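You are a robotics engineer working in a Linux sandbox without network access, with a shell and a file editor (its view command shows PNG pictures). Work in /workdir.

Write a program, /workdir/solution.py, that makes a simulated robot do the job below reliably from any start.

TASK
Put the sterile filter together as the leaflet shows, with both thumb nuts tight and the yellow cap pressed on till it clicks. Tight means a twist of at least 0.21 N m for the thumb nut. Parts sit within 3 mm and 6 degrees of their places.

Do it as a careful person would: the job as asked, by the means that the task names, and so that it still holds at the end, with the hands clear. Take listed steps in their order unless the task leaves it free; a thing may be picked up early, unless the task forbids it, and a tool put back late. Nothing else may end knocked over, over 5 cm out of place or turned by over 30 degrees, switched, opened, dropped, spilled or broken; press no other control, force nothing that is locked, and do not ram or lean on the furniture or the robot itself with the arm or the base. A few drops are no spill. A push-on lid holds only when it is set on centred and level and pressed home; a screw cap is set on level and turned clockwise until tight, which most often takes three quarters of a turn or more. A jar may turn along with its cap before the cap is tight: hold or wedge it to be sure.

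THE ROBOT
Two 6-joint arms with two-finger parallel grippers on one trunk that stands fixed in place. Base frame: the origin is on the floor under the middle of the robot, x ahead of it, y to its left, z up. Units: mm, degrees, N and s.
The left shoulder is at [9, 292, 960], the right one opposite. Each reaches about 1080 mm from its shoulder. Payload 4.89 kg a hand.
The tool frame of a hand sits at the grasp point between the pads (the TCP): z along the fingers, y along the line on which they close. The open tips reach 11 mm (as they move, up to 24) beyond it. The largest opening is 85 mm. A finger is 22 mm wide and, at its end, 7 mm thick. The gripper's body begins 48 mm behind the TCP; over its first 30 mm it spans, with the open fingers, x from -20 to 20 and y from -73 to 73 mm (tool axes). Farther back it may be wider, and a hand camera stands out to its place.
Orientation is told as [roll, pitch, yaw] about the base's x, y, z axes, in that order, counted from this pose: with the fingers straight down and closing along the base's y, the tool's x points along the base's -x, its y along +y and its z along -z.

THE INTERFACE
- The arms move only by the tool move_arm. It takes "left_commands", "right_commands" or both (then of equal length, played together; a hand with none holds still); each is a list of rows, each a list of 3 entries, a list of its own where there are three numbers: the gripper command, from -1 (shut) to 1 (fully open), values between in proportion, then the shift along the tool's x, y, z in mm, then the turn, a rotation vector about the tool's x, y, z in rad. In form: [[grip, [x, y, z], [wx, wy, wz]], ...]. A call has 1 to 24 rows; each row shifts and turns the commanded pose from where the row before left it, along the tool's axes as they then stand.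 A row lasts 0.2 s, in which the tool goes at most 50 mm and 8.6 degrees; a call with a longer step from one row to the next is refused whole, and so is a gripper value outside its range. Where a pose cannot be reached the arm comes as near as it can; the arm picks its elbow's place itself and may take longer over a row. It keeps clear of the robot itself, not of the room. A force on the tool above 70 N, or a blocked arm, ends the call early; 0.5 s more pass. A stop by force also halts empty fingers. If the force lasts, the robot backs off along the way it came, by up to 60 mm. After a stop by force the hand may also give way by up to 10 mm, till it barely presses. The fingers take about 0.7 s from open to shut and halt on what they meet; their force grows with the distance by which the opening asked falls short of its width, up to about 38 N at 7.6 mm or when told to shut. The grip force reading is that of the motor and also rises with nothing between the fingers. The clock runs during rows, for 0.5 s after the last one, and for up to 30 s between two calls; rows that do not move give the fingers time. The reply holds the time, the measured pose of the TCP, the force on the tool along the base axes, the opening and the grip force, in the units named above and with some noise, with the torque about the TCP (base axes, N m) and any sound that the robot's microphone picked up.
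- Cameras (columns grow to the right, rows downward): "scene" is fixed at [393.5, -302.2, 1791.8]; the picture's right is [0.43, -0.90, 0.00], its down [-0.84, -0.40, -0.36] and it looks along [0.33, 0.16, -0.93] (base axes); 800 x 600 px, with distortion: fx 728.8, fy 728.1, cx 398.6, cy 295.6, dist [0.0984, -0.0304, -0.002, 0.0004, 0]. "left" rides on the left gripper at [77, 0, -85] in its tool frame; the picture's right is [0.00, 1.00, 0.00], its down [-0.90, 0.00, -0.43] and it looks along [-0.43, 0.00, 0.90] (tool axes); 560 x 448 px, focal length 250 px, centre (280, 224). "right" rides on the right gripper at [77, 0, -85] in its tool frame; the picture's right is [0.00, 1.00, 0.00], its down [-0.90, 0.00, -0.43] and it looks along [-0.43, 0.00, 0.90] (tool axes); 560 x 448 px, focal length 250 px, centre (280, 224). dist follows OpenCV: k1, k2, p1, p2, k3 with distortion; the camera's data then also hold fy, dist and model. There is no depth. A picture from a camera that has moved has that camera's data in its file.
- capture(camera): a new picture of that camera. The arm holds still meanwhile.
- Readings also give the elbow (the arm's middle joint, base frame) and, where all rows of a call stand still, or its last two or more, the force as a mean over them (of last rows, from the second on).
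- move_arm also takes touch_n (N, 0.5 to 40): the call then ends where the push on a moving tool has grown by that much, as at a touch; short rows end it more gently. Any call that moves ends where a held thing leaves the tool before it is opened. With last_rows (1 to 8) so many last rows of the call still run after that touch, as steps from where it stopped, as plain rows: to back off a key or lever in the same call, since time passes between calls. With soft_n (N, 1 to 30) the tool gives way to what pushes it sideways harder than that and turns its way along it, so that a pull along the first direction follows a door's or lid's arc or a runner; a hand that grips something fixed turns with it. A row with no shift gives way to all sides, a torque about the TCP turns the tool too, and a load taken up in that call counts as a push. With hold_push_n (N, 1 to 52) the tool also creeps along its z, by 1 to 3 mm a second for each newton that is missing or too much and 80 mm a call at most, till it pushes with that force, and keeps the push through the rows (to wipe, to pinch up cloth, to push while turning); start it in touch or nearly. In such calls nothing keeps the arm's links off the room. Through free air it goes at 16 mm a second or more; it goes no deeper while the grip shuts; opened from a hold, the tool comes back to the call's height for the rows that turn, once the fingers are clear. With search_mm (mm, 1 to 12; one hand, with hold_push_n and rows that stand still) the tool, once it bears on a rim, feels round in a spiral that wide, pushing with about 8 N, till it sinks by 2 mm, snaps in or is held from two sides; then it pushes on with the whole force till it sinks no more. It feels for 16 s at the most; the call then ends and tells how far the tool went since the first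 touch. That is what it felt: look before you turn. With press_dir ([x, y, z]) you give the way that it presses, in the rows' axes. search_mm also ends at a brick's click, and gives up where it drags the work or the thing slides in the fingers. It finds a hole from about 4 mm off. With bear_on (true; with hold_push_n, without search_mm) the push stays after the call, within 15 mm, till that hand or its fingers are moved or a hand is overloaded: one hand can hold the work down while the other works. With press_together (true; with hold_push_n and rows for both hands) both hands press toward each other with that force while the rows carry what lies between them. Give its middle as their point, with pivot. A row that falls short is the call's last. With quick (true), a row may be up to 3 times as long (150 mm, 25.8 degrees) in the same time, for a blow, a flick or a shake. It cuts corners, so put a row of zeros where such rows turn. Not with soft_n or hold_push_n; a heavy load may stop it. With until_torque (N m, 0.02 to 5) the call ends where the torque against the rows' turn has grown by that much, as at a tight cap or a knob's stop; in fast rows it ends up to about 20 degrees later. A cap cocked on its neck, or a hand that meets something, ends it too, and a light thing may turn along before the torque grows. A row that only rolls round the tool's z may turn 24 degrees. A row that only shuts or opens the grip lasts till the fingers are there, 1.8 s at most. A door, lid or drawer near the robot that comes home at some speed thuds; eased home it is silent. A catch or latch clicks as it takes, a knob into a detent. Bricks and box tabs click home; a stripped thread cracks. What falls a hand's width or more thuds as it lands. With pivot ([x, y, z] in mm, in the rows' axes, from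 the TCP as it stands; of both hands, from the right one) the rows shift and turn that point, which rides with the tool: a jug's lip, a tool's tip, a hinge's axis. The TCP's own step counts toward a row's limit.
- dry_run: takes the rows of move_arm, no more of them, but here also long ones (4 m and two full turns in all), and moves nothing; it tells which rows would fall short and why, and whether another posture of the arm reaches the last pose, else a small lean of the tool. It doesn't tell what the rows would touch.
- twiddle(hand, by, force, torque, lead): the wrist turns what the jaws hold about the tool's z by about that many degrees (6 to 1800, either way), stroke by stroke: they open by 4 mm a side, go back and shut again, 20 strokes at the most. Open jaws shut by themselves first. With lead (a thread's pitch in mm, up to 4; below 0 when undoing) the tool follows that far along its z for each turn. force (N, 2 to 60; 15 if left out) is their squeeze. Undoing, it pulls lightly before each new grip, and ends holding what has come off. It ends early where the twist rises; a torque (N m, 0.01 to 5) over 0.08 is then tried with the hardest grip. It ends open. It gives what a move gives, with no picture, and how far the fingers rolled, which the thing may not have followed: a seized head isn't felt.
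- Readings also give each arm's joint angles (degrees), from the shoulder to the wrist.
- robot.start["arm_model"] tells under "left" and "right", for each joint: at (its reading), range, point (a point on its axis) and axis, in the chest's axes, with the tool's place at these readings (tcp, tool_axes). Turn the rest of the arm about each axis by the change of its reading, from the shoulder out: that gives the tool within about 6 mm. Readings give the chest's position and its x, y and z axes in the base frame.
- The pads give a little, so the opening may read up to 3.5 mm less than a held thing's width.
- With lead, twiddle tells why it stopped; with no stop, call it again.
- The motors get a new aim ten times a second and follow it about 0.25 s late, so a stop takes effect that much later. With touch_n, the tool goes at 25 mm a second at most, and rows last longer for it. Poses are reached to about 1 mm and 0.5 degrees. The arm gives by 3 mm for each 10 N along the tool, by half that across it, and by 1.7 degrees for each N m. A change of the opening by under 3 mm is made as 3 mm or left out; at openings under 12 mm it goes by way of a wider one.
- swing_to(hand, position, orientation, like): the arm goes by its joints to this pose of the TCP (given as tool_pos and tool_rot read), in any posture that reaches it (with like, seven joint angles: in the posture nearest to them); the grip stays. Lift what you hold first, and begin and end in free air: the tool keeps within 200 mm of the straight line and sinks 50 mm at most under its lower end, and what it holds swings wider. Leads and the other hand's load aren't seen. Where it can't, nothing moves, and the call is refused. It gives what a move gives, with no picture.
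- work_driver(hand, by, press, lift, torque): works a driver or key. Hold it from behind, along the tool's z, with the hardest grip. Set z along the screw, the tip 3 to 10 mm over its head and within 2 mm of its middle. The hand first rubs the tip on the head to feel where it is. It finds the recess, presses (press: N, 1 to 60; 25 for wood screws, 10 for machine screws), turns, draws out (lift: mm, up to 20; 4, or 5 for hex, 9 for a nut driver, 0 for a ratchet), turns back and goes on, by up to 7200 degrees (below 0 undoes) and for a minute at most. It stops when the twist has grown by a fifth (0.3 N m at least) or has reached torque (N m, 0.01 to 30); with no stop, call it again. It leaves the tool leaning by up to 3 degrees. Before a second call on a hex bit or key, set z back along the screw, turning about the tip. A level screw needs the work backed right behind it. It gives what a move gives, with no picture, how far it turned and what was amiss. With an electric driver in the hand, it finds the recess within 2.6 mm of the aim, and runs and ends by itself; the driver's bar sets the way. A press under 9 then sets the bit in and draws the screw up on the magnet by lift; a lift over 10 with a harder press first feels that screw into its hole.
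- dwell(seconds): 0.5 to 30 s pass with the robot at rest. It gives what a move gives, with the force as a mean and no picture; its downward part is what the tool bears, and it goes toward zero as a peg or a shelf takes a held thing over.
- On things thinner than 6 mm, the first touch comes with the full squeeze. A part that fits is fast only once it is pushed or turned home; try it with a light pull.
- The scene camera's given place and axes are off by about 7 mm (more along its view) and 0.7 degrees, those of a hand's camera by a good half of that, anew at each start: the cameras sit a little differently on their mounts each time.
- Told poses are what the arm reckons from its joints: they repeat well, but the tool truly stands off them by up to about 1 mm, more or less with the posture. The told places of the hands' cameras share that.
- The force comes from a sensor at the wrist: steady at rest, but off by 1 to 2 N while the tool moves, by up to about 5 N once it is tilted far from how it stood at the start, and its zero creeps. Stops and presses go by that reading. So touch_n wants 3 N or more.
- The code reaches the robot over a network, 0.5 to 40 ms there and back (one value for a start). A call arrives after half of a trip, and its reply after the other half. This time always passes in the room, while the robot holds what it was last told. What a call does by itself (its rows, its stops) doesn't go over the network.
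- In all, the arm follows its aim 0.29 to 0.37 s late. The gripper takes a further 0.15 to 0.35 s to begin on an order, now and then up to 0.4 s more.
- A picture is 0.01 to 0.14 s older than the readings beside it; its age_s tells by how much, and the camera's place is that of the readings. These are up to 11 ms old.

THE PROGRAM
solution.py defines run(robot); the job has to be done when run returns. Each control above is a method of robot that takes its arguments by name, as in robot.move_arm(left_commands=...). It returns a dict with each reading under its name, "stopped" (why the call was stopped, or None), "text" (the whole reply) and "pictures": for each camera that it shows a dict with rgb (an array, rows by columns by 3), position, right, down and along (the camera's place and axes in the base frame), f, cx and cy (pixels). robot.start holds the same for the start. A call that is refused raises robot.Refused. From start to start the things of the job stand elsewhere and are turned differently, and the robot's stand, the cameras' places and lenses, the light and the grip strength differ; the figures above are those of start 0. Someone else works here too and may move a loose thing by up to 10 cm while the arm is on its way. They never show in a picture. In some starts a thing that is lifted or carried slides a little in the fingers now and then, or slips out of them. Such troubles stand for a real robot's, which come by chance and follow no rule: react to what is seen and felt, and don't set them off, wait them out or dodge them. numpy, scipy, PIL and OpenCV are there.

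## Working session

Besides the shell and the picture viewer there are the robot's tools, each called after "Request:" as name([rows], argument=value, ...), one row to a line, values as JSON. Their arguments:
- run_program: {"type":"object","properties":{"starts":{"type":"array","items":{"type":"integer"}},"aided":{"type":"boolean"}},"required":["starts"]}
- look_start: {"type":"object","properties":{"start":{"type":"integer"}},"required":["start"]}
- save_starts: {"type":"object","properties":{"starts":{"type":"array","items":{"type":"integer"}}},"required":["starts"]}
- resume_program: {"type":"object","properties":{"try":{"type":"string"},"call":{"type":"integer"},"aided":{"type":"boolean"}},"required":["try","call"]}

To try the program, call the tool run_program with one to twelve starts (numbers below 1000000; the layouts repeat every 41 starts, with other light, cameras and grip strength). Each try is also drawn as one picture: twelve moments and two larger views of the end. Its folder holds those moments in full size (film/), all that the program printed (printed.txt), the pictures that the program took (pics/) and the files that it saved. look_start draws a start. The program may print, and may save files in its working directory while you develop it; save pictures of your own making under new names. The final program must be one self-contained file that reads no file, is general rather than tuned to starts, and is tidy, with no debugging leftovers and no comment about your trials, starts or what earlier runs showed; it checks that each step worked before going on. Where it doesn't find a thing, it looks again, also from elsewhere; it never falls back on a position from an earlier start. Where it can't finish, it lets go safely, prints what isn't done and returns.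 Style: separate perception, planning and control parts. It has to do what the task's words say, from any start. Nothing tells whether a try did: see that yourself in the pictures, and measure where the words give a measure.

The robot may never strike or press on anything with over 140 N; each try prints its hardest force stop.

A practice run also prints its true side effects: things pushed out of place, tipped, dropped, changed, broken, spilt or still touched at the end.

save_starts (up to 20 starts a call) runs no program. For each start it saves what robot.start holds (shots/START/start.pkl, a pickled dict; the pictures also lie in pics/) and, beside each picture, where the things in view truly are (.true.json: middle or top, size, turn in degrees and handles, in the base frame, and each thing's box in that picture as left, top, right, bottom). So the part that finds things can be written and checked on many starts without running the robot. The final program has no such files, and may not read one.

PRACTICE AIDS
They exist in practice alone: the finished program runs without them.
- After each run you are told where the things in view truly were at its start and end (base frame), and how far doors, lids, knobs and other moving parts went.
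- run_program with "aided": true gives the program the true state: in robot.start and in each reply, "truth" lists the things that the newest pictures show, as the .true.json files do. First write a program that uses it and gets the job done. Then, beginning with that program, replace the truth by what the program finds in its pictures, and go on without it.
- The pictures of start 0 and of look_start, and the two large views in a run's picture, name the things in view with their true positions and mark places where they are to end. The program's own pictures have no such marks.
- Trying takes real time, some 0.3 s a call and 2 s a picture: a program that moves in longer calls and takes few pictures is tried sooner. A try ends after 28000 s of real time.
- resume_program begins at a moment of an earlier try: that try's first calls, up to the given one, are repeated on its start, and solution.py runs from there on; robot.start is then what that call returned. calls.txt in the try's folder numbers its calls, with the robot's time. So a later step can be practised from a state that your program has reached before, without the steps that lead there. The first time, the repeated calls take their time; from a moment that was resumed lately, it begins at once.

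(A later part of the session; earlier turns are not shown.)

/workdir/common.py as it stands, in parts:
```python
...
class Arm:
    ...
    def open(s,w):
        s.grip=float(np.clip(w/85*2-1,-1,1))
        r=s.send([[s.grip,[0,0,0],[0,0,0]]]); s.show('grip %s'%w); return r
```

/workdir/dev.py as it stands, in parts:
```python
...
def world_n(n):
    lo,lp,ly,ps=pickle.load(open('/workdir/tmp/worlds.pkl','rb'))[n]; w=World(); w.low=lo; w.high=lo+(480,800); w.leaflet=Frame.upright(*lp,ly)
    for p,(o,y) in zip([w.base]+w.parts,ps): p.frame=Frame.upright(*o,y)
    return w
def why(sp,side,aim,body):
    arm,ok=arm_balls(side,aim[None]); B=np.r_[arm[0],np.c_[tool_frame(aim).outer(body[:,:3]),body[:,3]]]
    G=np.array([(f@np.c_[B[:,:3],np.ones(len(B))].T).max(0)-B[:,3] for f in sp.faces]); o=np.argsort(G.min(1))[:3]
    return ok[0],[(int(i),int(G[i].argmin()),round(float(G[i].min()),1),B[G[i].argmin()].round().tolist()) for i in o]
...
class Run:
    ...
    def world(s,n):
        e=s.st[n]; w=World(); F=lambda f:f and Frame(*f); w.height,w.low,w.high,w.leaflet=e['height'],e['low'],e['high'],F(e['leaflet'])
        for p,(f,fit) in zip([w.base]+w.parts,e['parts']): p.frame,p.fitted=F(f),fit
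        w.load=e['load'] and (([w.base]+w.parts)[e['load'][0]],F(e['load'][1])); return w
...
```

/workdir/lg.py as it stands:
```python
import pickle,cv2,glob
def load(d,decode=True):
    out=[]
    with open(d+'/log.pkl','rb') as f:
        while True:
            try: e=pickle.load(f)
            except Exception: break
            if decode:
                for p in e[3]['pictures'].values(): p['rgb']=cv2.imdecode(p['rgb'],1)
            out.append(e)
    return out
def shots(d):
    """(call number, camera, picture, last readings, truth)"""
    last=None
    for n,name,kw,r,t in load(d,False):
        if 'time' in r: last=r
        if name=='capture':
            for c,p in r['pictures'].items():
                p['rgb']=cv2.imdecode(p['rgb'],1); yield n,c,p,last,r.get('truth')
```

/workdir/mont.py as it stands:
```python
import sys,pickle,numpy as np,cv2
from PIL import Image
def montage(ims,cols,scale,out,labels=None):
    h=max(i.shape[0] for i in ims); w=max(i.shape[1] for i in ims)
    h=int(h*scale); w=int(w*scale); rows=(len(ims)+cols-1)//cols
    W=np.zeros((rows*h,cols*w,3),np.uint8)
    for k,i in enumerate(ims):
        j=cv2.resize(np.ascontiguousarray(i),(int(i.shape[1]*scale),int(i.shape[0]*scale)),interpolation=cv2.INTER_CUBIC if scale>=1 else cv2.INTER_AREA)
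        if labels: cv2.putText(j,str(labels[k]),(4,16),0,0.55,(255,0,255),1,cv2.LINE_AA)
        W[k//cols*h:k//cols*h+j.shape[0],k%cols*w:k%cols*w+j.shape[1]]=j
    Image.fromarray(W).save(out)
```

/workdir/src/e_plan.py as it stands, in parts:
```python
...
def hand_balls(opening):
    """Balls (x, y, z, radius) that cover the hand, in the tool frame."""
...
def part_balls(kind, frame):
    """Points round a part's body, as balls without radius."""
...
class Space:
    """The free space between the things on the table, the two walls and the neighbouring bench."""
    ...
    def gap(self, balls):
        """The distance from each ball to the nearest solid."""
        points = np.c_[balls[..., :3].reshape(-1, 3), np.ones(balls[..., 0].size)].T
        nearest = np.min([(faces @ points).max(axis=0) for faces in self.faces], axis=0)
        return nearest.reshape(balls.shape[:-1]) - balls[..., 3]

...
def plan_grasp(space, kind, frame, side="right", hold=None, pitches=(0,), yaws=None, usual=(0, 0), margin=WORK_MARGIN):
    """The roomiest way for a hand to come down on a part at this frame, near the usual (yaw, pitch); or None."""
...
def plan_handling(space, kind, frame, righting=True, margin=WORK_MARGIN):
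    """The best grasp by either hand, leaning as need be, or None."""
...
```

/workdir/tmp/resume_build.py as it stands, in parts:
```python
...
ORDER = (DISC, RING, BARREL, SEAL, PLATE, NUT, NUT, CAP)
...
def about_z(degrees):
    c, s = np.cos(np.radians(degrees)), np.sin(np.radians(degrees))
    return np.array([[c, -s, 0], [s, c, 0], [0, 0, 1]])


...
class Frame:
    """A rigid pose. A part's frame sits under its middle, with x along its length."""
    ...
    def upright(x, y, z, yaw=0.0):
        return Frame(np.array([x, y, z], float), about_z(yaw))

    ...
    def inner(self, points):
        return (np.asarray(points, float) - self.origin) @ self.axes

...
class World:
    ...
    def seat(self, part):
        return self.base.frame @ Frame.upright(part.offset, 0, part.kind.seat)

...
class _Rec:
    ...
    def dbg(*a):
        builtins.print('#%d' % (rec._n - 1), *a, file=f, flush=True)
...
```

Request:
run_program(starts=[206,211,212,213,231,244,215,230,221,223,224,225], aided=false)

```text
start 206: the program ran to its end; ended at 963 s after 347 calls; force stops 0; side effects: none; picture: runs/043_start206/film.png
truly, at the start (base frame, mm): filter base middle [881.0, -307.0, 813.0], turned -65.0 degrees; porous support disc middle [788.0, 117.0, 747.0], turned 58.0 degrees; membrane ring middle [928.0, -16.0, 747.0], turned -179.0 degrees; filter barrel middle [909.0, 136.0, 767.0], turned -34.0 degrees; stepped seal middle [750.0, -347.0, 747.0], turned -96.0 degrees; head plate middle [784.0, -114.0, 754.0], turned 88.0 degrees; thumb nut middle [910.0, -472.0, 748.0], turned 140.0 degrees; thumb nut middle [785.0, -443.0, 748.0], turned -44.0 degrees; inlet cap middle [750.0, -233.0, 749.0], turned -5.0 degrees; door middle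 [150.0, -622.0, 999.0], turned to 0.0 degrees (shut 0.0, open 100.0)
truly, at the end (base frame, mm): filter base middle [881.0, -307.0, 813.0], turned -65.0 degrees; membrane ring middle [880.0, -307.0, 795.0], turned 168.0 degrees; filter barrel middle [879.0, -307.0, 824.0], turned -47.0 degrees; stepped seal middle [880.0, -307.0, 855.0], turned -91.0 degrees; head plate middle [881.0, -307.0, 877.0], turned 115.0 degrees; thumb nut middle [854.0, -253.0, 881.0], turned 134.0 degrees; thumb nut middle [905.0, -362.0, 881.0], turned -44.0 degrees; inlet cap middle [881.0, -307.0, 888.0], turned -2.0 degrees
truly, parts that move: door turns from 0 (shut) to 100 (open) degrees: 0 at the start, 0 to 0 on the way, 0 at the end
The filter is assembled.

start 211: the program ran to its end; ended at 992 s after 360 calls; force stops 0; side effects: none; picture: runs/043_start211/film.png
truly, at the start (base frame, mm): filter base middle [808.0, -259.0, 813.0], turned -88.0 degrees; porous support disc middle [688.0, -193.0, 747.0], turned 138.0 degrees; membrane ring middle [670.0, 67.0, 747.0], turned 81.0 degrees; filter barrel middle [909.0, 92.0, 767.0], turned 118.0 degrees; stepped seal middle [706.0, -34.0, 747.0], turned 23.0 degrees; head plate middle [667.0, -515.0, 754.0], turned 164.0 degrees; thumb nut middle [719.0, -398.0, 748.0], turned -169.0 degrees; thumb nut middle [778.0, -410.0, 748.0], turned 48.0 degrees; inlet cap middle [833.0, -474.0, 749.0], turned 116.0 degrees; track shoe middle [496.0, 301.0, 768.0], turned -95.0 degrees; retaining cap middle [390.0, 295.0, 747.0], turned 90.0 degrees; track shoe middle [495.0, 379.0, 768.0], turned -86.0 degrees; star nut middle [410.0, 365.0, 748.0], turned 90.0 degrees
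truly, at the end (base frame, mm): filter base middle [808.0, -259.0, 813.0], turned -88.0 degrees; porous support disc middle [807.0, -259.0, 787.0], turned 139.0 degrees; membrane ring middle [807.0, -259.0, 795.0], turned 13.0 degrees; filter barrel middle [807.0, -259.0, 824.0], turned 70.0 degrees; stepped seal middle [807.0, -259.0, 855.0], turned 15.0 degrees; head plate middle [807.0, -259.0, 877.0], turned -88.0 degrees; thumb nut middle [804.0, -199.0, 881.0], turned 141.0 degrees; thumb nut middle [809.0, -319.0, 881.0], turned 13.0 degrees; inlet cap middle [807.0, -259.0, 888.0], turned 118.0 degrees; track shoe middle [496.0, 301.0, 768.0], turned -95.0 degrees; pump leaflet middle [719.0, 510.0, 873.0], turned -90.0 degrees
Trying again: the support disc could not be gripped
The filter is assembled.

start 212: the program ran to its end; ended at 976 s after 347 calls; force stops 0; side effects: none; picture: runs/043_start212/film.png
truly, at the start (base frame, mm): filter base middle [855.0, -181.0, 813.0], turned -89.0 degrees; porous support disc middle [715.0, 120.0, 747.0], turned 78.0 degrees; membrane ring middle [872.0, 39.0, 747.0], turned -150.0 degrees; filter barrel middle [1000.0, 89.0, 767.0], turned -152.0 degrees; stepped seal middle [862.0, -350.0, 747.0], turned -83.0 degrees; head plate middle [744.0, -52.0, 754.0], turned -84.0 degrees; thumb nut middle [793.0, -419.0, 748.0], turned 120.0 degrees; thumb nut middle [835.0, -515.0, 748.0], turned 111.0 degrees; inlet cap middle [744.0, -222.0, 749.0], turned 180.0 degrees; track shoe middle [546.0, 351.0, 768.0], turned -95.0 degrees; retaining cap middle [440.0, 345.0, 747.0], turned 90.0 degrees; door middle [100.0, -622.0, 999.0], turned to 0.0 degrees (shut 0.0, open 100.0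); track shoe middle [545.0, 429.0, 768.0], turned -86.0 degrees
truly, at the end (base frame, mm): filter base middle [856.0, -177.0, 813.0], turned -84.0 degrees; membrane ring middle [855.0, -178.0, 795.0], turned 146.0 degrees; filter barrel middle [855.0, -177.0, 824.0], turned 139.0 degrees; stepped seal middle [854.0, -177.0, 855.0], turned -87.0 degrees; head plate middle [855.0, -177.0, 877.0], turned -84.0 degrees; thumb nut middle [860.0, -237.0, 881.0], turned 85.0 degrees; thumb nut middle [848.0, -117.0, 881.0], turned 59.0 degrees; inlet cap middle [855.0, -177.0, 888.0], turned 166.0 degrees
truly, parts that move: door turns from 0 (shut) to 100 (open) degrees: 0 at the start, 0 to 0 on the way, 0 at the end
The filter is assembled.

start 213: the program ran to its end; ended at 999 s after 360 calls; force stops 0; side effects: none; picture: runs/043_start213/film.png
truly, at the start (base frame, mm): filter base middle [843.0, -165.0, 813.0], turned -93.0 degrees; porous support disc middle [798.0, 75.0, 747.0], turned 134.0 degrees; membrane ring middle [951.0, 110.0, 747.0], turned 42.0 degrees; filter barrel middle [781.0, 158.0, 767.0], turned -89.0 degrees; stepped seal middle [788.0, -368.0, 747.0], turned -130.0 degrees; head plate middle [714.0, -95.0, 754.0], turned -108.0 degrees; thumb nut middle [790.0, -294.0, 748.0], turned 125.0 degrees; thumb nut middle [730.0, -279.0, 748.0], turned -156.0 degrees; inlet cap middle [922.0, -415.0, 749.0], turned -49.0 degrees; track shoe middle [545.0, 351.0, 768.0], turned -95.0 degrees; retaining cap middle [440.0, 345.0, 747.0], turned 90.0 degrees; track shoe middle [544.0, 429.0, 768.0], turned -86.0 degrees
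truly, at the end (base frame, mm): filter base middle [843.0, -165.0, 813.0], turned -92.0 degrees; membrane ring middle [842.0, -165.0, 795.0], turned 116.0 degrees; filter barrel middle [841.0, -165.0, 824.0], turned -131.0 degrees; stepped seal middle [841.0, -165.0, 855.0], turned -124.0 degrees; head plate middle [841.0, -165.0, 877.0], turned -93.0 degrees; thumb nut middle [839.0, -225.0, 881.0], turned 63.0 degrees; thumb nut middle [844.0, -105.0, 881.0], turned 143.0 degrees; inlet cap middle [1002.0, -412.0, 749.0], turned -40.0 degrees; track shoe middle [545.0, 351.0, 768.0], turned -95.0 degrees
Trying again: stopped in row 5 (right hand): the held thing left the tool; the commanded pose is now the measured one
Trying again: the cap could not be gripped
Stopped because the cap lies where no hand can grip it. Not done: cap

start 231: the program ran to its end; ended at 1032 s after 362 calls; force stops 0; side effects: none; picture: runs/043_start231/film.png
truly, at the start (base frame, mm): filter base middle [858.0, -197.0, 813.0], turned -98.0 degrees; porous support disc middle [744.0, -63.0, 747.0], turned 175.0 degrees; membrane ring middle [856.0, 116.0, 747.0], turned -85.0 degrees; filter barrel middle [999.0, 73.0, 767.0], turned 110.0 degrees; stepped seal middle [766.0, -511.0, 747.0], turned 130.0 degrees; head plate middle [747.0, -210.0, 754.0], turned 88.0 degrees; thumb nut middle [872.0, -332.0, 748.0], turned -112.0 degrees; thumb nut middle [738.0, -389.0, 748.0], turned -178.0 degrees; inlet cap middle [887.0, -380.0, 749.0], turned -91.0 degrees; track shoe middle [546.0, 301.0, 768.0], turned -95.0 degrees; retaining cap middle [440.0, 295.0, 747.0], turned 90.0 degrees; track shoe middle [545.0, 379.0, 768.0], turned -86.0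 degrees; star nut middle [460.0, 365.0, 748.0], turned 90.0 degrees
truly, at the end (base frame, mm): filter base middle [855.0, -196.0, 813.0], turned -96.0 degrees; membrane ring middle [854.0, -196.0, 795.0], turned -162.0 degrees; filter barrel middle [854.0, -195.0, 824.0], turned 153.0 degrees; stepped seal middle [854.0, -196.0, 855.0], turned 134.0 degrees; head plate middle [854.0, -196.0, 877.0], turned 83.0 degrees; thumb nut middle [861.0, -136.0, 881.0], turned 21.0 degrees; thumb nut middle [847.0, -255.0, 881.0], turned 158.0 degrees; inlet cap middle [854.0, -196.0, 888.0], turned -77.0 degrees; track shoe middle [546.0, 301.0, 768.0], turned -95.0 degrees; retaining cap middle [440.0, 295.0, 747.0], turned 90.0 degrees; pump leaflet middle [769.0, 510.0, 873.0], turned -90.0 degrees
The filter is assembled.

start 244: the program ran to its end; ended at 935 s after 318 calls; force stops 0; side effects: none; picture: runs/043_start244/film.png
truly, at the start (base frame, mm): filter base middle [809.0, -185.0, 813.0], turned -88.0 degrees; porous support disc middle [799.0, 74.0, 747.0], turned -114.0 degrees; membrane ring middle [704.0, 72.0, 747.0], turned -94.0 degrees; filter barrel middle [898.0, 150.0, 767.0], turned -156.0 degrees; stepped seal middle [773.0, -403.0, 747.0], turned -99.0 degrees; head plate middle [663.0, -116.0, 754.0], turned -85.0 degrees; thumb nut middle [832.0, -18.0, 748.0], turned 82.0 degrees; thumb nut middle [644.0, -374.0, 748.0], turned -154.0 degrees; inlet cap middle [706.0, -387.0, 749.0], turned 7.0 degrees; track shoe middle [496.0, 351.0, 768.0], turned -95.0 degrees; track shoe middle [495.0, 429.0, 768.0], turned -86.0 degrees
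truly, at the end (base frame, mm): filter base middle [809.0, -185.0, 813.0], turned -88.0 degrees; membrane ring middle [808.0, -185.0, 795.0], turned -162.0 degrees; filter barrel middle [808.0, -186.0, 824.0], turned 167.0 degrees; stepped seal middle [808.0, -185.0, 855.0], turned -107.0 degrees; head plate middle [808.0, -184.0, 877.0], turned -88.0 degrees; thumb nut middle [806.0, -125.0, 881.0], turned 51.0 degrees; thumb nut middle [810.0, -245.0, 881.0], turned -167.0 degrees; inlet cap middle [808.0, -184.0, 888.0], turned 10.0 degrees; pump leaflet middle [719.0, 560.0, 873.0], turned -90.0 degrees
The filter is assembled.

start 215: the program ran to its end; ended at 103 s after 44 calls; force stops 0; side effects: none; picture: runs/043_start215/film.png
truly, at the start (base frame, mm): filter base middle [858.0, -171.0, 813.0], turned -92.0 degrees; porous support disc middle [1032.0, 52.0, 747.0], turned -134.0 degrees; membrane ring middle [745.0, -11.0, 747.0], turned -59.0 degrees; filter barrel middle [760.0, 85.0, 767.0], turned -14.0 degrees; stepped seal middle [854.0, -350.0, 747.0], turned -89.0 degrees; head plate middle [745.0, -162.0, 754.0], turned -85.0 degrees; thumb nut middle [802.0, -434.0, 748.0], turned -60.0 degrees; thumb nut middle [731.0, -446.0, 748.0], turned 84.0 degrees; inlet cap middle [887.0, -498.0, 749.0], turned -80.0 degrees; door middle [100.0, -622.0, 999.0], turned to 0.0 degrees (shut 0.0, open 100.0); track shoe middle [545.0, 351.0, 768.0], turned -95.0 degrees
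truly, at the end (base frame, mm): filter base middle [858.0, -171.0, 813.0], turned -92.0 degrees; porous support disc middle [1085.0, 7.0, 747.0], turned -135.0 degrees; membrane ring middle [745.0, -11.0, 747.0], turned -59.0 degrees; filter barrel middle [760.0, 85.0, 767.0], turned -14.0 degrees; stepped seal middle [854.0, -350.0, 747.0], turned -89.0 degrees; head plate middle [745.0, -162.0, 754.0], turned -85.0 degrees; thumb nut middle [802.0, -434.0, 748.0], turned -60.0 degrees; thumb nut middle [731.0, -446.0, 748.0], turned 84.0 degrees; inlet cap middle [887.0, -498.0, 749.0], turned -80.0 degrees; track shoe middle [545.0, 351.0, 768.0], turned -95.0 degrees; track shoe middle [544.0, 429.0, 768.0], turned -86.0 degrees
truly, parts that move: door turns from 0 (shut) to 100 (open) degrees: 0 at the start, 0 to 0 on the way, 0 at the end
Stopped because the support disc lies where no hand can grip it. Not done: support disc, membrane ring, barrel, seal, head plate, thumb nut, thumb nut, cap

start 230: the program ran to its end; ended at 1075 s after 380 calls; force stops 0; side effects: none; picture: runs/043_start230/film.png
truly, at the start (base frame, mm): filter base middle [904.0, -113.0, 813.0], turned -93.0 degrees; porous support disc middle [872.0, 97.0, 747.0], turned 11.0 degrees; membrane ring middle [786.0, -16.0, 747.0], turned -165.0 degrees; filter barrel middle [962.0, 82.0, 767.0], turned 55.0 degrees; stepped seal middle [865.0, -309.0, 747.0], turned -101.0 degrees; head plate middle [790.0, -160.0, 754.0], turned -87.0 degrees; thumb nut middle [807.0, -488.0, 748.0], turned 133.0 degrees; thumb nut middle [758.0, -306.0, 748.0], turned 57.0 degrees; inlet cap middle [915.0, -372.0, 749.0], turned 22.0 degrees; track shoe middle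 [596.0, 351.0, 768.0], turned -95.0 degrees; retaining cap middle [490.0, 345.0, 747.0], turned 90.0 degrees
truly, at the end (base frame, mm): filter base middle [862.0, -142.0, 813.0], turned -95.0 degrees; membrane ring middle [861.0, -142.0, 795.0], turned 119.0 degrees; filter barrel middle [861.0, -142.0, 824.0], turned 99.0 degrees; stepped seal middle [861.0, -142.0, 855.0], turned -96.0 degrees; head plate middle [861.0, -142.0, 877.0], turned 85.0 degrees; thumb nut middle [866.0, -82.0, 881.0], turned 92.0 degrees; thumb nut middle [855.0, -202.0, 881.0], turned 32.0 degrees; inlet cap middle [861.0, -142.0, 889.0], turned 16.0 degrees
Trying again: the head plate has slid in the fingers
The filter is assembled.

start 221: the program ran to its end; ended at 873 s after 295 calls; force stops 0; side effects: none; picture: runs/043_start221/film.png
truly, at the start (base frame, mm): filter base middle [813.0, -211.0, 813.0], turned -80.0 degrees; porous support disc middle [801.0, -25.0, 747.0], turned 154.0 degrees; membrane ring middle [699.0, -14.0, 747.0], turned -124.0 degrees; filter barrel middle [731.0, 87.0, 767.0], turned -133.0 degrees; stepped seal middle [690.0, -389.0, 747.0], turned -72.0 degrees; head plate middle [683.0, -256.0, 754.0], turned -75.0 degrees; thumb nut middle [819.0, -421.0, 748.0], turned -153.0 degrees; thumb nut middle [909.0, -472.0, 748.0], turned -172.0 degrees; inlet cap middle [789.0, -351.0, 749.0], turned -112.0 degrees; track shoe middle [495.0, 301.0, 768.0], turned -95.0 degrees; retaining cap middle [390.0, 295.0, 747.0], turned 90.0 degrees; track shoe middle [494.0, 379.0, 768.0], turned -86.0 degrees; star nut middle [410.0, 365.0, 748.0], turned 90.0 degrees
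truly, at the end (base frame, mm): filter base middle [813.0, -211.0, 813.0], turned -80.0 degrees; porous support disc middle [812.0, -211.0, 787.0], turned 93.0 degrees; membrane ring middle [812.0, -211.0, 795.0], turned 157.0 degrees; filter barrel middle [811.0, -211.0, 824.0], turned -174.0 degrees; stepped seal middle [812.0, -211.0, 855.0], turned -23.0 degrees; head plate middle [812.0, -211.0, 877.0], turned -80.0 degrees; thumb nut middle [822.0, -270.0, 881.0], turned 162.0 degrees; thumb nut middle [801.0, -152.0, 881.0], turned -139.0 degrees; inlet cap middle [812.0, -211.0, 888.0], turned -141.0 degrees; pump leaflet middle [719.0, 510.0, 873.0], turned -90.0 degrees
The filter is assembled.

start 223: the program ran to its end; ended at 1051 s after 340 calls; force stops 0; side effects: none; picture: runs/043_start223/film.png
truly, at the start (base frame, mm): filter base middle [819.0, -179.0, 813.0], turned -91.0 degrees; porous support disc middle [830.0, -31.0, 747.0], turned 18.0 degrees; membrane ring middle [702.0, -21.0, 747.0], turned 11.0 degrees; filter barrel middle [684.0, -134.0, 767.0], turned 73.0 degrees; stepped seal middle [790.0, -430.0, 747.0], turned -170.0 degrees; head plate middle [697.0, -276.0, 754.0], turned -93.0 degrees; thumb nut middle [711.0, -420.0, 748.0], turned 55.0 degrees; thumb nut middle [873.0, -572.0, 748.0], turned -143.0 degrees; inlet cap middle [743.0, -556.0, 749.0], turned 31.0 degrees; track shoe middle [496.0, 251.0, 768.0], turned -95.0 degrees; retaining cap middle [390.0, 245.0, 747.0], turned 90.0 degrees; track shoe middle [494.0, 329.0, 768.0], turned -86.0 degrees
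truly, at the end (base frame, mm): filter base middle [819.0, -179.0, 813.0], turned -91.0 degrees; porous support disc middle [818.0, -178.0, 787.0], turned 37.0 degrees; membrane ring middle [818.0, -178.0, 795.0], turned 80.0 degrees; filter barrel middle [818.0, -177.0, 824.0], turned 114.0 degrees; stepped seal middle [818.0, -178.0, 855.0], turned -160.0 degrees; head plate middle [818.0, -179.0, 877.0], turned -91.0 degrees; thumb nut middle [817.0, -239.0, 881.0], turned -2.0 degrees; thumb nut middle [818.0, -119.0, 881.0], turned -144.0 degrees; inlet cap middle [818.0, -179.0, 888.0], turned 30.0 degrees; track shoe middle [494.0, 329.0, 768.0], turned -86.0 degrees; track shoe middle [496.0, 251.0, 768.0], turned -95.0 degrees; pump leaflet middle [719.0, 460.0, 873.0], turned -90.0 degrees
Trying again: the support disc is not seen on its seat
The filter is assembled.

start 224: the program ran to its end; ended at 864 s after 289 calls; force stops 0; side effects: none; picture: runs/043_start224/film.png
truly, at the start (base frame, mm): filter base middle [766.0, -181.0, 813.0], turned -82.0 degrees; porous support disc middle [727.0, -321.0, 747.0], turned 5.0 degrees; membrane ring middle [679.0, 0.0, 747.0], turned 60.0 degrees; filter barrel middle [774.0, 6.0, 767.0], turned -32.0 degrees; stepped seal middle [763.0, -435.0, 747.0], turned -115.0 degrees; head plate middle [627.0, -261.0, 754.0], turned 76.0 degrees; thumb nut middle [667.0, -449.0, 748.0], turned 138.0 degrees; thumb nut middle [659.0, -579.0, 748.0], turned -2.0 degrees; inlet cap middle [657.0, -380.0, 749.0], turned 55.0 degrees
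truly, at the end (base frame, mm): filter base middle [766.0, -181.0, 813.0], turned -82.0 degrees; porous support disc middle [764.0, -181.0, 787.0], turned 52.0 degrees; membrane ring middle [764.0, -182.0, 795.0], turned -2.0 degrees; filter barrel middle [765.0, -182.0, 824.0], turned -74.0 degrees; stepped seal middle [764.0, -181.0, 855.0], turned -117.0 degrees; head plate middle [765.0, -182.0, 877.0], turned 97.0 degrees; thumb nut middle [772.0, -241.0, 881.0], turned 93.0 degrees; thumb nut middle [756.0, -122.0, 881.0], turned -41.0 degrees; inlet cap middle [765.0, -182.0, 888.0], turned 42.0 degrees; pump leaflet middle [669.0, 510.0, 873.0], turned -90.0 degrees
The filter is assembled.

start 225: the program ran to its end; ended at 1003 s after 365 calls; force stops 0; side effects: none; picture: runs/043_start225/film.png
truly, at the start (base frame, mm): filter base middle [810.0, -161.0, 813.0], turned -88.0 degrees; porous support disc middle [696.0, 141.0, 747.0], turned -49.0 degrees; membrane ring middle [689.0, -57.0, 747.0], turned -140.0 degrees; filter barrel middle [805.0, 82.0, 767.0], turned -168.0 degrees; stepped seal middle [972.0, -434.0, 747.0], turned -101.0 degrees; head plate middle [669.0, -194.0, 754.0], turned -101.0 degrees; thumb nut middle [701.0, -511.0, 748.0], turned -160.0 degrees; thumb nut middle [675.0, -377.0, 748.0], turned 48.0 degrees; inlet cap middle [766.0, -322.0, 749.0], turned 42.0 degrees; track shoe middle [495.0, 351.0, 768.0], turned -95.0 degrees; retaining cap middle [390.0, 345.0, 747.0], turned 90.0 degrees; track shoe middle [494.0, 429.0, 768.0], turned -86.0 degrees
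truly, at the end (base frame, mm): filter base middle [810.0, -161.0, 813.0], turned -88.0 degrees; porous support disc middle [809.0, -161.0, 787.0], turned -158.0 degrees; membrane ring middle [809.0, -161.0, 795.0], turned -128.0 degrees; filter barrel middle [808.0, -161.0, 824.0], turned -73.0 degrees; stepped seal middle [808.0, -161.0, 855.0], turned -130.0 degrees; head plate middle [809.0, -161.0, 877.0], turned -88.0 degrees; thumb nut middle [807.0, -101.0, 881.0], turned 93.0 degrees; thumb nut middle [810.0, -221.0, 881.0], turned 30.0 degrees; inlet cap middle [809.0, -161.0, 888.0], turned 63.0 degrees; track shoe middle [495.0, 351.0, 768.0], turned -95.0 degrees; retaining cap middle [390.0, 345.0, 747.0], turned 90.0 degrees; pump leaflet middle [718.0, 560.0, 873.0], turned -90.0 degrees
Trying again: stopped in row 9 (right hand): the held thing left the tool; the commanded pose is now the measured one
The filter is assembled.
```

View /workdir/runs/043_start215/film.png

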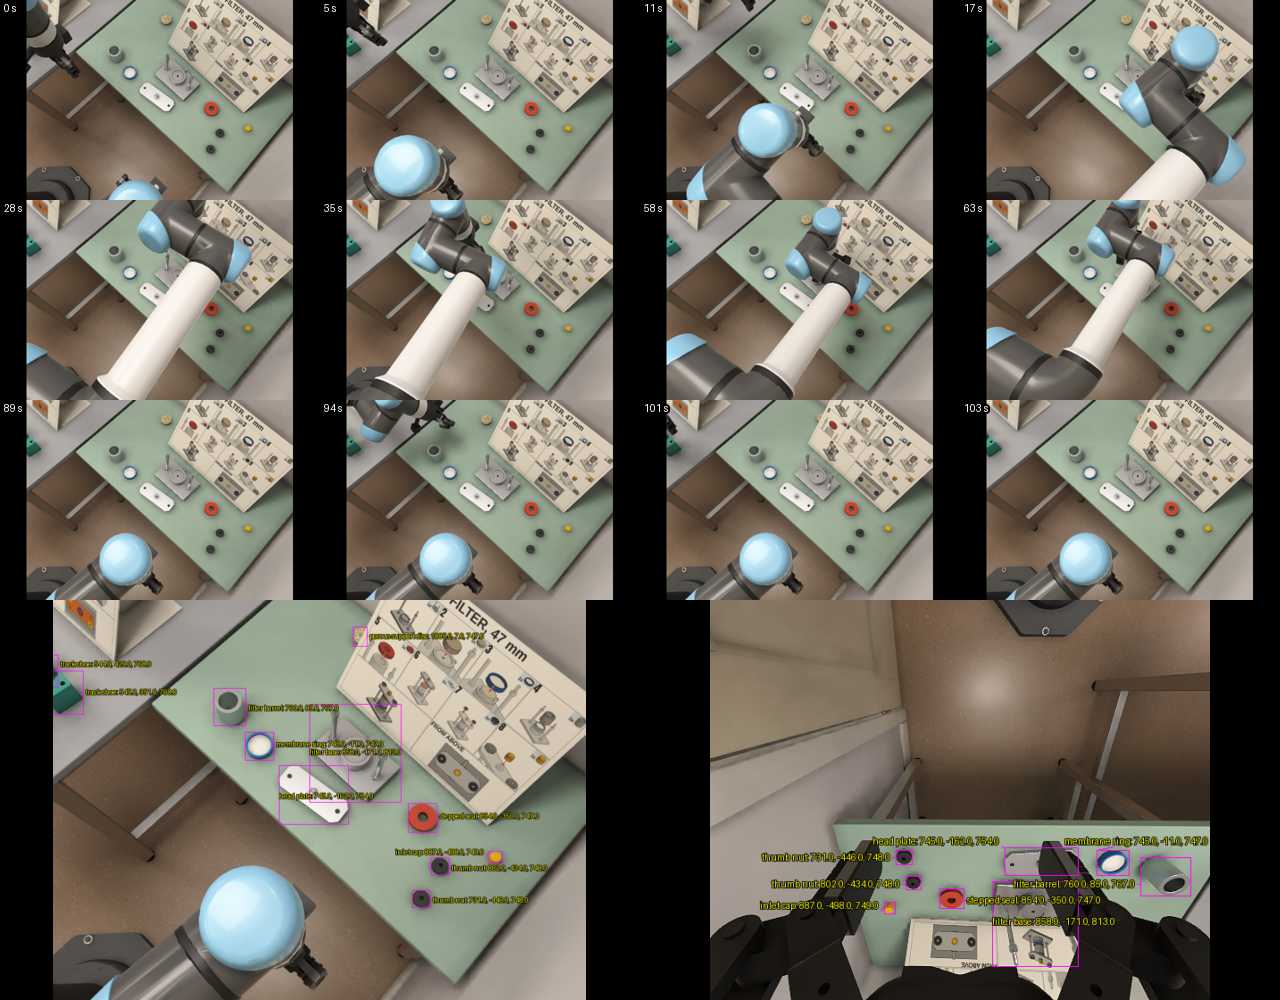

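View /workdir/runs/043_start213/film.png

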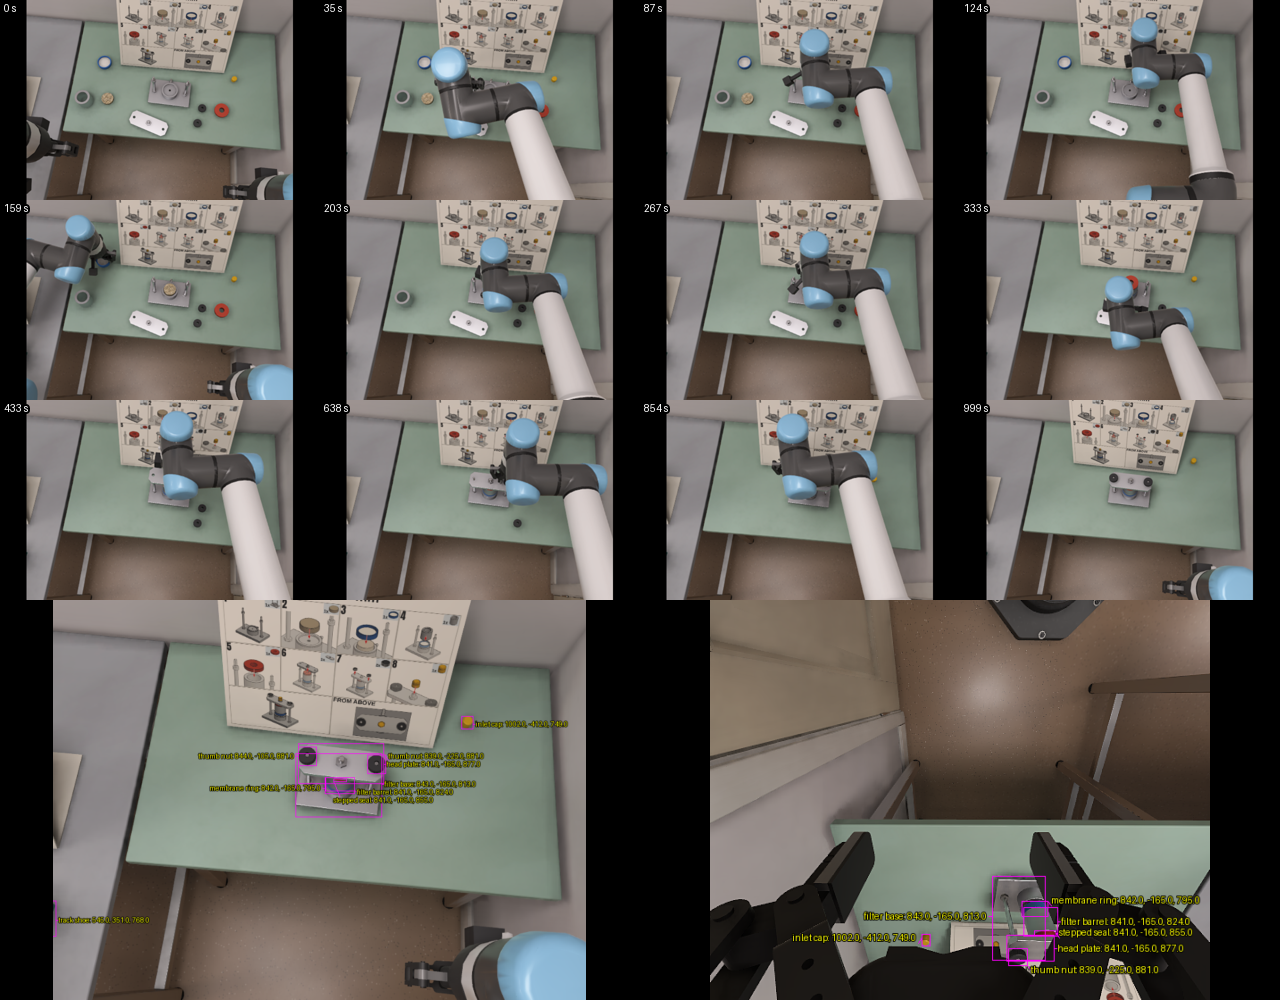

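```bash
cd /workdir; cat tmp/fake.py | head -120
```

```text
exec(open('/workdir/dev.py').read())
import time,builtins,traceback
from multiprocessing import Pool
dbg=lambda *a:None
class FakeHand:
    def __init__(s,job,side):
        s.job,s.side=job,side; s.aim=PARKED[side].copy(); s.opening=85.; s.sounds=''; s.camera=Camera(); s.camera.calibrated=True; s.reply={'stopped':None}; s.worst=99
    frame=property(lambda s:tool_frame(s.aim))
    def reading(s,n): return np.zeros(3)
    def move(s,aim,stride=0,**o):
        aim=np.array(aim,float)
        if o.get('touch_n')==5: aim=shifted(aim,4*UP)
        if o.get('touch_n')==4: aim=shifted(aim,6*UP)
        if o.get('touch_n')==26: aim=shifted(aim,16*UP); s.sounds+='snap'
        if not arm_balls(s.side,along([s.aim,aim]))[1].all(): s.job.notes.append('REACH%s'%aim.round().tolist())
        if s.job.load and s.job.carrier is s:
            d=s.job.world.to_open_edges(aim).min()
            if d<35 and aim[2]>785: s.job.notes.append('EDGE %s %d z%d'%(s.job.load.part.kind.name[-4:],d,aim[2]))
            if aim[2]>945: s.job.notes.append('HIGH %s z%d'%(s.job.load.part.kind.name[-4:],aim[2]))
        s.aim=aim; s.job.calls+=1; return False
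    def settle(s,aim,*a,**k): s.move(aim)
    def grip(s,o): s.opening=float(o+9 if s.job.closing else o)
    def look(s): return s
    tool=frame
    def twiddle(s,*a): return True
class Fake(Job):
    def __init__(s,w,mover=None):
        s.hands={k:FakeHand(s,k) for k in MIRROR}; s.right,s.left=s.hands['right'],s.hands['left']; s.world=w; s.load=None; s.notes=[]; s.calls=0; s.closing=False
        def sight(part,views,near=None,within=0): return mover(part,near) if mover else near
        w.sight=sight; w.track=lambda *v:None; w.follow_filter=lambda v:len(v)==2; w.filter_has_moved=lambda *a:False
    def close_in(s,g):
        s.closing=True; r=Job.close_in(s,g); s.closing=False
        if g.hold is HOLDS[BASE][0]: s.notes.append('base')
        return r
    def fetch(s,p,keep_off=0.): s.notes.append('F:'+p.kind.name.split()[-1]); Job.fetch(s,p,keep_off)
    def inspect(s,p): s.locate_filter(p); return 0
_rt=Space.route
def _route(sp,side,a,b,body):
    if len(body)>len(hand_balls(50)): print('LOADROUTE')
    return _rt(sp,side,a,b,body)
Space.route=_route
measure_held=lambda v,k,h:(h,True)
def play(w,mover=None):
    j=Fake(w,mover); globals()['print']=lambda *a:j.notes.append(' '.join(map(str,a)))
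    try:
        for p in w.parts: j.persist(partial(j.fit,p))
        j.withdraw()
    except Hopeless as e: j.notes.append('HOPELESS '+str(e))
    except Exception: j.notes.append(traceback.format_exc())
    globals()['print']=builtins.print
    return j
def job(a):
    n,seed,moves=a; t=time.time(); w=world_n(n); w.high=w.high+(0,10); rng=np.random.default_rng(seed*100+n); done=[]
    for p in w.placed(): p.frame=p.frame.nudged([*rng.normal(0,1,2),0,0,0,rng.normal(0,.5)])
    w.leaflet=w.leaflet.nudged([*rng.normal(0,3,2),0,0,0,rng.normal(0,1)])
    victim=w.parts[rng.integers(8)] if moves else None
    def mover(p,f0):
        if p is not victim or done: return f0
        sp=Space(w,p)
        for _ in range(50):
            f=Frame(f0.origin+about_z(rng.random()*360)@[rng.uniform(50,100),0,0],f0.axes); rim=part_balls(p.kind,f)
            if (rim[:,:2]>w.low).all() and (rim[:,:2]<w.high).all() and sp.gap(rim).min()>15: done.append('%s>%d,%d'%(p.kind.name.split()[-1],*f.origin[:2])); return f
        return f0
    j=play(w,mover); return '%d/%d %s %.0fs %s'%(n,seed,done,time.time()-t,list(dict.fromkeys(j.notes)) if len(j.notes)>7 else j.notes)
if __name__=='__main__':
    W=sorted(pickle.load(open('/workdir/tmp/worlds.pkl','rb')))
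    if len(sys.argv)>4: W=list(map(int,sys.argv[4:]))
    for r in Pool(2).imap(job,[(n,s,int(sys.argv[3])) for s in range(int(sys.argv[1]),int(sys.argv[2])) for n in W]): print(r,flush=True)
```

```bash
cd /workdir; export OMP_NUM_THREADS=1 OPENBLAS_NUM_THREADS=1; tail -52 runs/043_start213/calls.txt | awk '{printf "%s %s %s; ",$1,$2,substr($4,1,3)}'; cat > tmp/t213.py <<'P'
exec(open('dev.py').read())
for d,i,xy in (('035_start172',7,(1002,-412)),('035_start174',0,(1085,7))):
    r=Run(d); w=r.world(r.ns[-1] if i else r.ns[18]); p=w.parts[i]; p.fitted=False; p.frame=Frame.upright(*xy,w.height); sp=Space(w,p)
    print(d,w.low,w.high,w.leaflet.origin,next(q for l in r.log for q in l[3].get('truth') or [] if q['name']=='filter leaflet'))
    for m in (2.5,-1,-6,-15,-30):
        g=plan_handling(sp,p.kind,p.frame,False,m); print(m,g and (g.side,g.aim,g.opening,why(sp,g.side,g.aim,hand_balls(g.opening))))
P
python3 tmp/t213.py; python3 - <<'P'
import glob,cv2,numpy as np
fs=sorted(glob.glob('runs/043_start213/pics/*.png'))[-4:]+sorted(glob.glob('runs/043_start215/pics/*.png'))[-2:]
ims=[(255*(cv2.imread(f)/255.)**.7).astype(np.uint8) for f in fs]
cv2.imwrite('tmp/x.png',np.vstack([np.hstack(ims[:3]),np.hstack(ims[3:6])]))
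P
```

```text
309 907.7 mov; 310 909.1 mov; 311 910.5 mov; 312 911.9 mov; 313 924.8 twi; 314 926.4 mov; 315 928.3 mov; 316 928.3 cap; 317 931.2 mov; 318 931.2 cap; 319 933.0 mov; 320 934.8 mov; 321 937.0 mov; 322 937.0 cap; 323 938.4 mov; 324 940.7 mov; 325 940.7 cap; 326 942.3 mov; 327 943.7 mov; 328 943.7 cap; 329 946.5 mov; 330 948.1 mov; 331 949.7 mov; 332 952.8 mov; 333 952.8 cap; 334 955.6 mov; 335 955.6 cap; 336 955.8 cap; 337 958.7 mov; 338 958.7 cap; 339 961.2 mov; 340 961.3 cap; 341 963.5 mov; 342 963.5 cap; 343 966.2 mov; 344 966.2 cap; 345 969.9 mov; 346 969.9 cap; 347 975.4 mov; 348 975.4 cap; 349 979.1 mov; 350 979.1 cap; 351 981.0 mov; 352 984.1 mov; 353 984.1 cap; 354 986.4 mov; 355 986.4 cap; 356 991.3 mov; 357 991.3 cap; 358 994.2 mov; 359 994.2 cap; 360 998.7 mov; 035_start172 [ 660. -580.] [1140.  240.] [ 952.   -168.    740.03] {'name': 'filter leaflet', 'centre': [1044.0, -167.0, 873.0], 'size': [420.0, 193.0, 265.0], 'yaw': -90.0, 'tilt': 0, 'foot_top_z': [740.0, 1005.0]}
2.5 None
-1 None
-6 ('right', array([ 989.26, -413.11,  767.04,    5.  ,  -45.  ]), 38, (np.True_, [(19, 22, -5.8, [968.0, -379.0, 792.0, 15.0]), (0, 2, -3.9, [720.0, -561.0, 869.0, 41.0]), (2, 10, 5.9, [618.0, -519.0, 969.0, 50.0])]))
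-15 ('right', array([ 999.55, -413.41,  767.89,   30.  ,   -9.  ]), 38, (np.True_, [(19, 22, -10.9, [982.0, -382.0, 799.0, 15.0]), (0, 2, -6.4, [845.0, -563.0, 995.0, 41.0]), (2, 1, 20.6, [467.0, -486.0, 1065.0, 68.0])]))
-30 ('right', array([ 999.55, -413.41,  767.89,   30.  ,   -9.  ]), 38, (np.True_, [(19, 22, -10.9, [982.0, -382.0, 799.0, 15.0]), (0, 2, -6.4, [845.0, -563.0, 995.0, 41.0]), (2, 1, 20.6, [467.0, -486.0, 1065.0, 68.0])]))
035_start174 [ 660. -580.] [1144.  228.] [ 944.   -244.    739.02] {'name': 'filter leaflet', 'centre': [1037.0, -247.0, 873.0], 'size': [420.0, 193.0, 265.0], 'yaw': -93.0, 'tilt': 0, 'foot_top_z': [740.0, 1005.0]}
2.5 None
-1 None
-6 None
-15 None
-30 None
```

View /workdir/tmp/x.png

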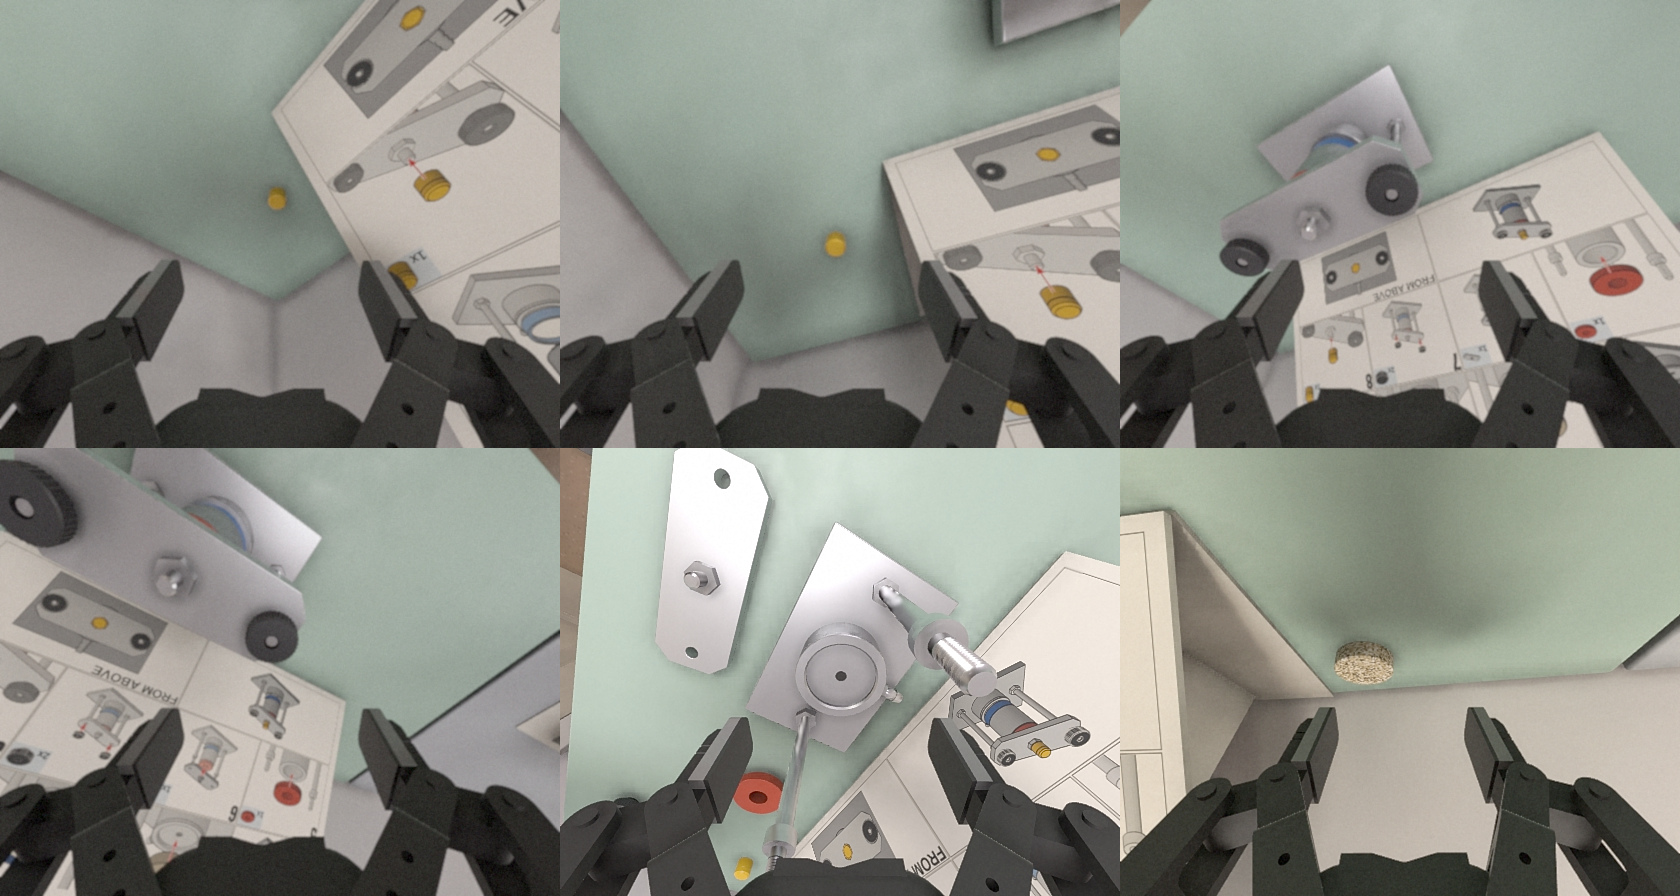

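```bash
cd /workdir; export OMP_NUM_THREADS=1 OPENBLAS_NUM_THREADS=1; cat > tmp/mvstat.py <<'P'
exec(open('/workdir/dev.py').read())
from multiprocessing import Pool
import collections
def job(n):
    w=world_n(n); w.high=w.high+(0,10); rng=np.random.default_rng(n); out=[]
    for i,p in enumerate(w.parts):
        f0=p.frame; sp=Space(w,p); k=0
        for _ in range(400):
            f=Frame(f0.origin+about_z(rng.random()*360)@[rng.uniform(50,100),0,0],f0.axes); rim=part_balls(p.kind,f)
            if not((rim[:,:2]>w.low).all() and (rim[:,:2]<w.high).all() and sp.gap(rim).min()>15): continue
            k+=1; tier=0
            if not plan_grasp(sp,p.kind,f): tier=next((t+1 for t,m in enumerate((2.5,-1,-6,-200)) if plan_handling(sp,p.kind,f,False,m)),5)
            out.append((n,i,tier,f.origin.copy(),f.yaw,w.leaflet.inner(f.origin)[:2].round()))
            if k==8: break
        p.frame,p.fitted=w.seat(p),True
    return out
R=sum(Pool(2).map(job,sorted(pickle.load(open('/workdir/tmp/worlds.pkl','rb'))),1),[]); pickle.dump(R,open('tmp/mvstat.pkl','wb'))
print(len(R),sorted(collections.Counter(r[2] for r in R).items()))
for r in R:
    if r[2]>1: print(r[0],ORDER[r[1]].name[-4:],'tier',r[2],r[3][:2].round(),r[5])
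P
timeout 570 python3 tmp/mvstat.py
```

```text
1920 [(0, 1332), (1, 566), (2, 5), (3, 5), (4, 7), (5, 5)]
1  nut tier 2 [ 910. -417.] [ -83. -257.]
3  nut tier 4 [1047. -442.] [ 146. -254.]
7 rrel tier 5 [1090.   57.] [152. 259.]
8 ring tier 4 [1034.   87.] [ 78. 255.]
8 ring tier 2 [1008.  106.] [ 52. 274.]
9  nut tier 3 [1089. -549.] [  81. -273.]
10 disc tier 5 [1090.   35.] [134. 284.]
10 disc tier 5 [1059.    0.] [105. 248.]
10 disc tier 5 [1085.  120.] [125. 369.]
10 disc tier 5 [1093.  124.] [133. 374.]
12  nut tier 3 [1034. -474.] [  67. -275.]
14  nut tier 4 [1074. -462.] [ 131. -252.]
14 cap tier 2 [ 975. -448.] [  32. -238.]
15 rrel tier 4 [1029.   65.] [ 86. 325.]
15 rrel tier 2 [1022.   54.] [ 79. 314.]
15 rrel tier 3 [1023.   27.] [ 80. 287.]
16  nut tier 2 [ 970. -470.] [  70. -258.]
16  nut tier 3 [ 982. -456.] [  82. -244.]
24  nut tier 4 [1036. -408.] [  88. -248.]
24  nut tier 3 [1015. -413.] [  67. -253.]
26 rrel tier 4 [1053.  104.] [118. 325.]
26 rrel tier 4 [1067.   99.] [132. 321.]
```

```bash
cd /workdir; cat > tmp/cw.py <<'P'
import glob,re,numpy as np
nums=lambda s:[float(x) for x in re.findall(r'-?\d+\.?\d*',s)]
ds=sorted(glob.glob('runs/02[456]*')+glob.glob('runs/035*')+glob.glob('runs/04[12]*')); print(len(ds))
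for d in ds:
    for l in open(d+'/dbg.txt'):
        if ' take ' in l and 'None' not in l:
            a=np.array(nums(l)[-4:])
            if np.hypot(*a[2:]-a[:2])>15: print(d[5:],l.split()[2:4],a[:2],(a[2:]-a[:2]).round())
P
python3 tmp/cw.py
```

```text
50
024_start126 ['barrel', 'right'] [791.91 -55.2 ] [ 35. 132.]
025_start134 ['barrel', 'right'] [811.82  88.92] [-81.  -6.]
025_start135 ['head', 'plate'] [ 757.87 -134.99] [ -8. -20.]
025_start138 ['head', 'plate'] [ 743.34 -301.95] [  7. -42.]
025_start142 ['barrel', 'right'] [774.64   5.43] [  7. -62.]
026_start144 ['head', 'plate'] [ 750.99 -190.22] [ -8. -52.]
026_start164 ['membrane', 'ring'] [631.63  66.53] [-14. -88.]
035_start166 ['head', 'plate'] [ 759.96 -472.59] [60. -6.]
```

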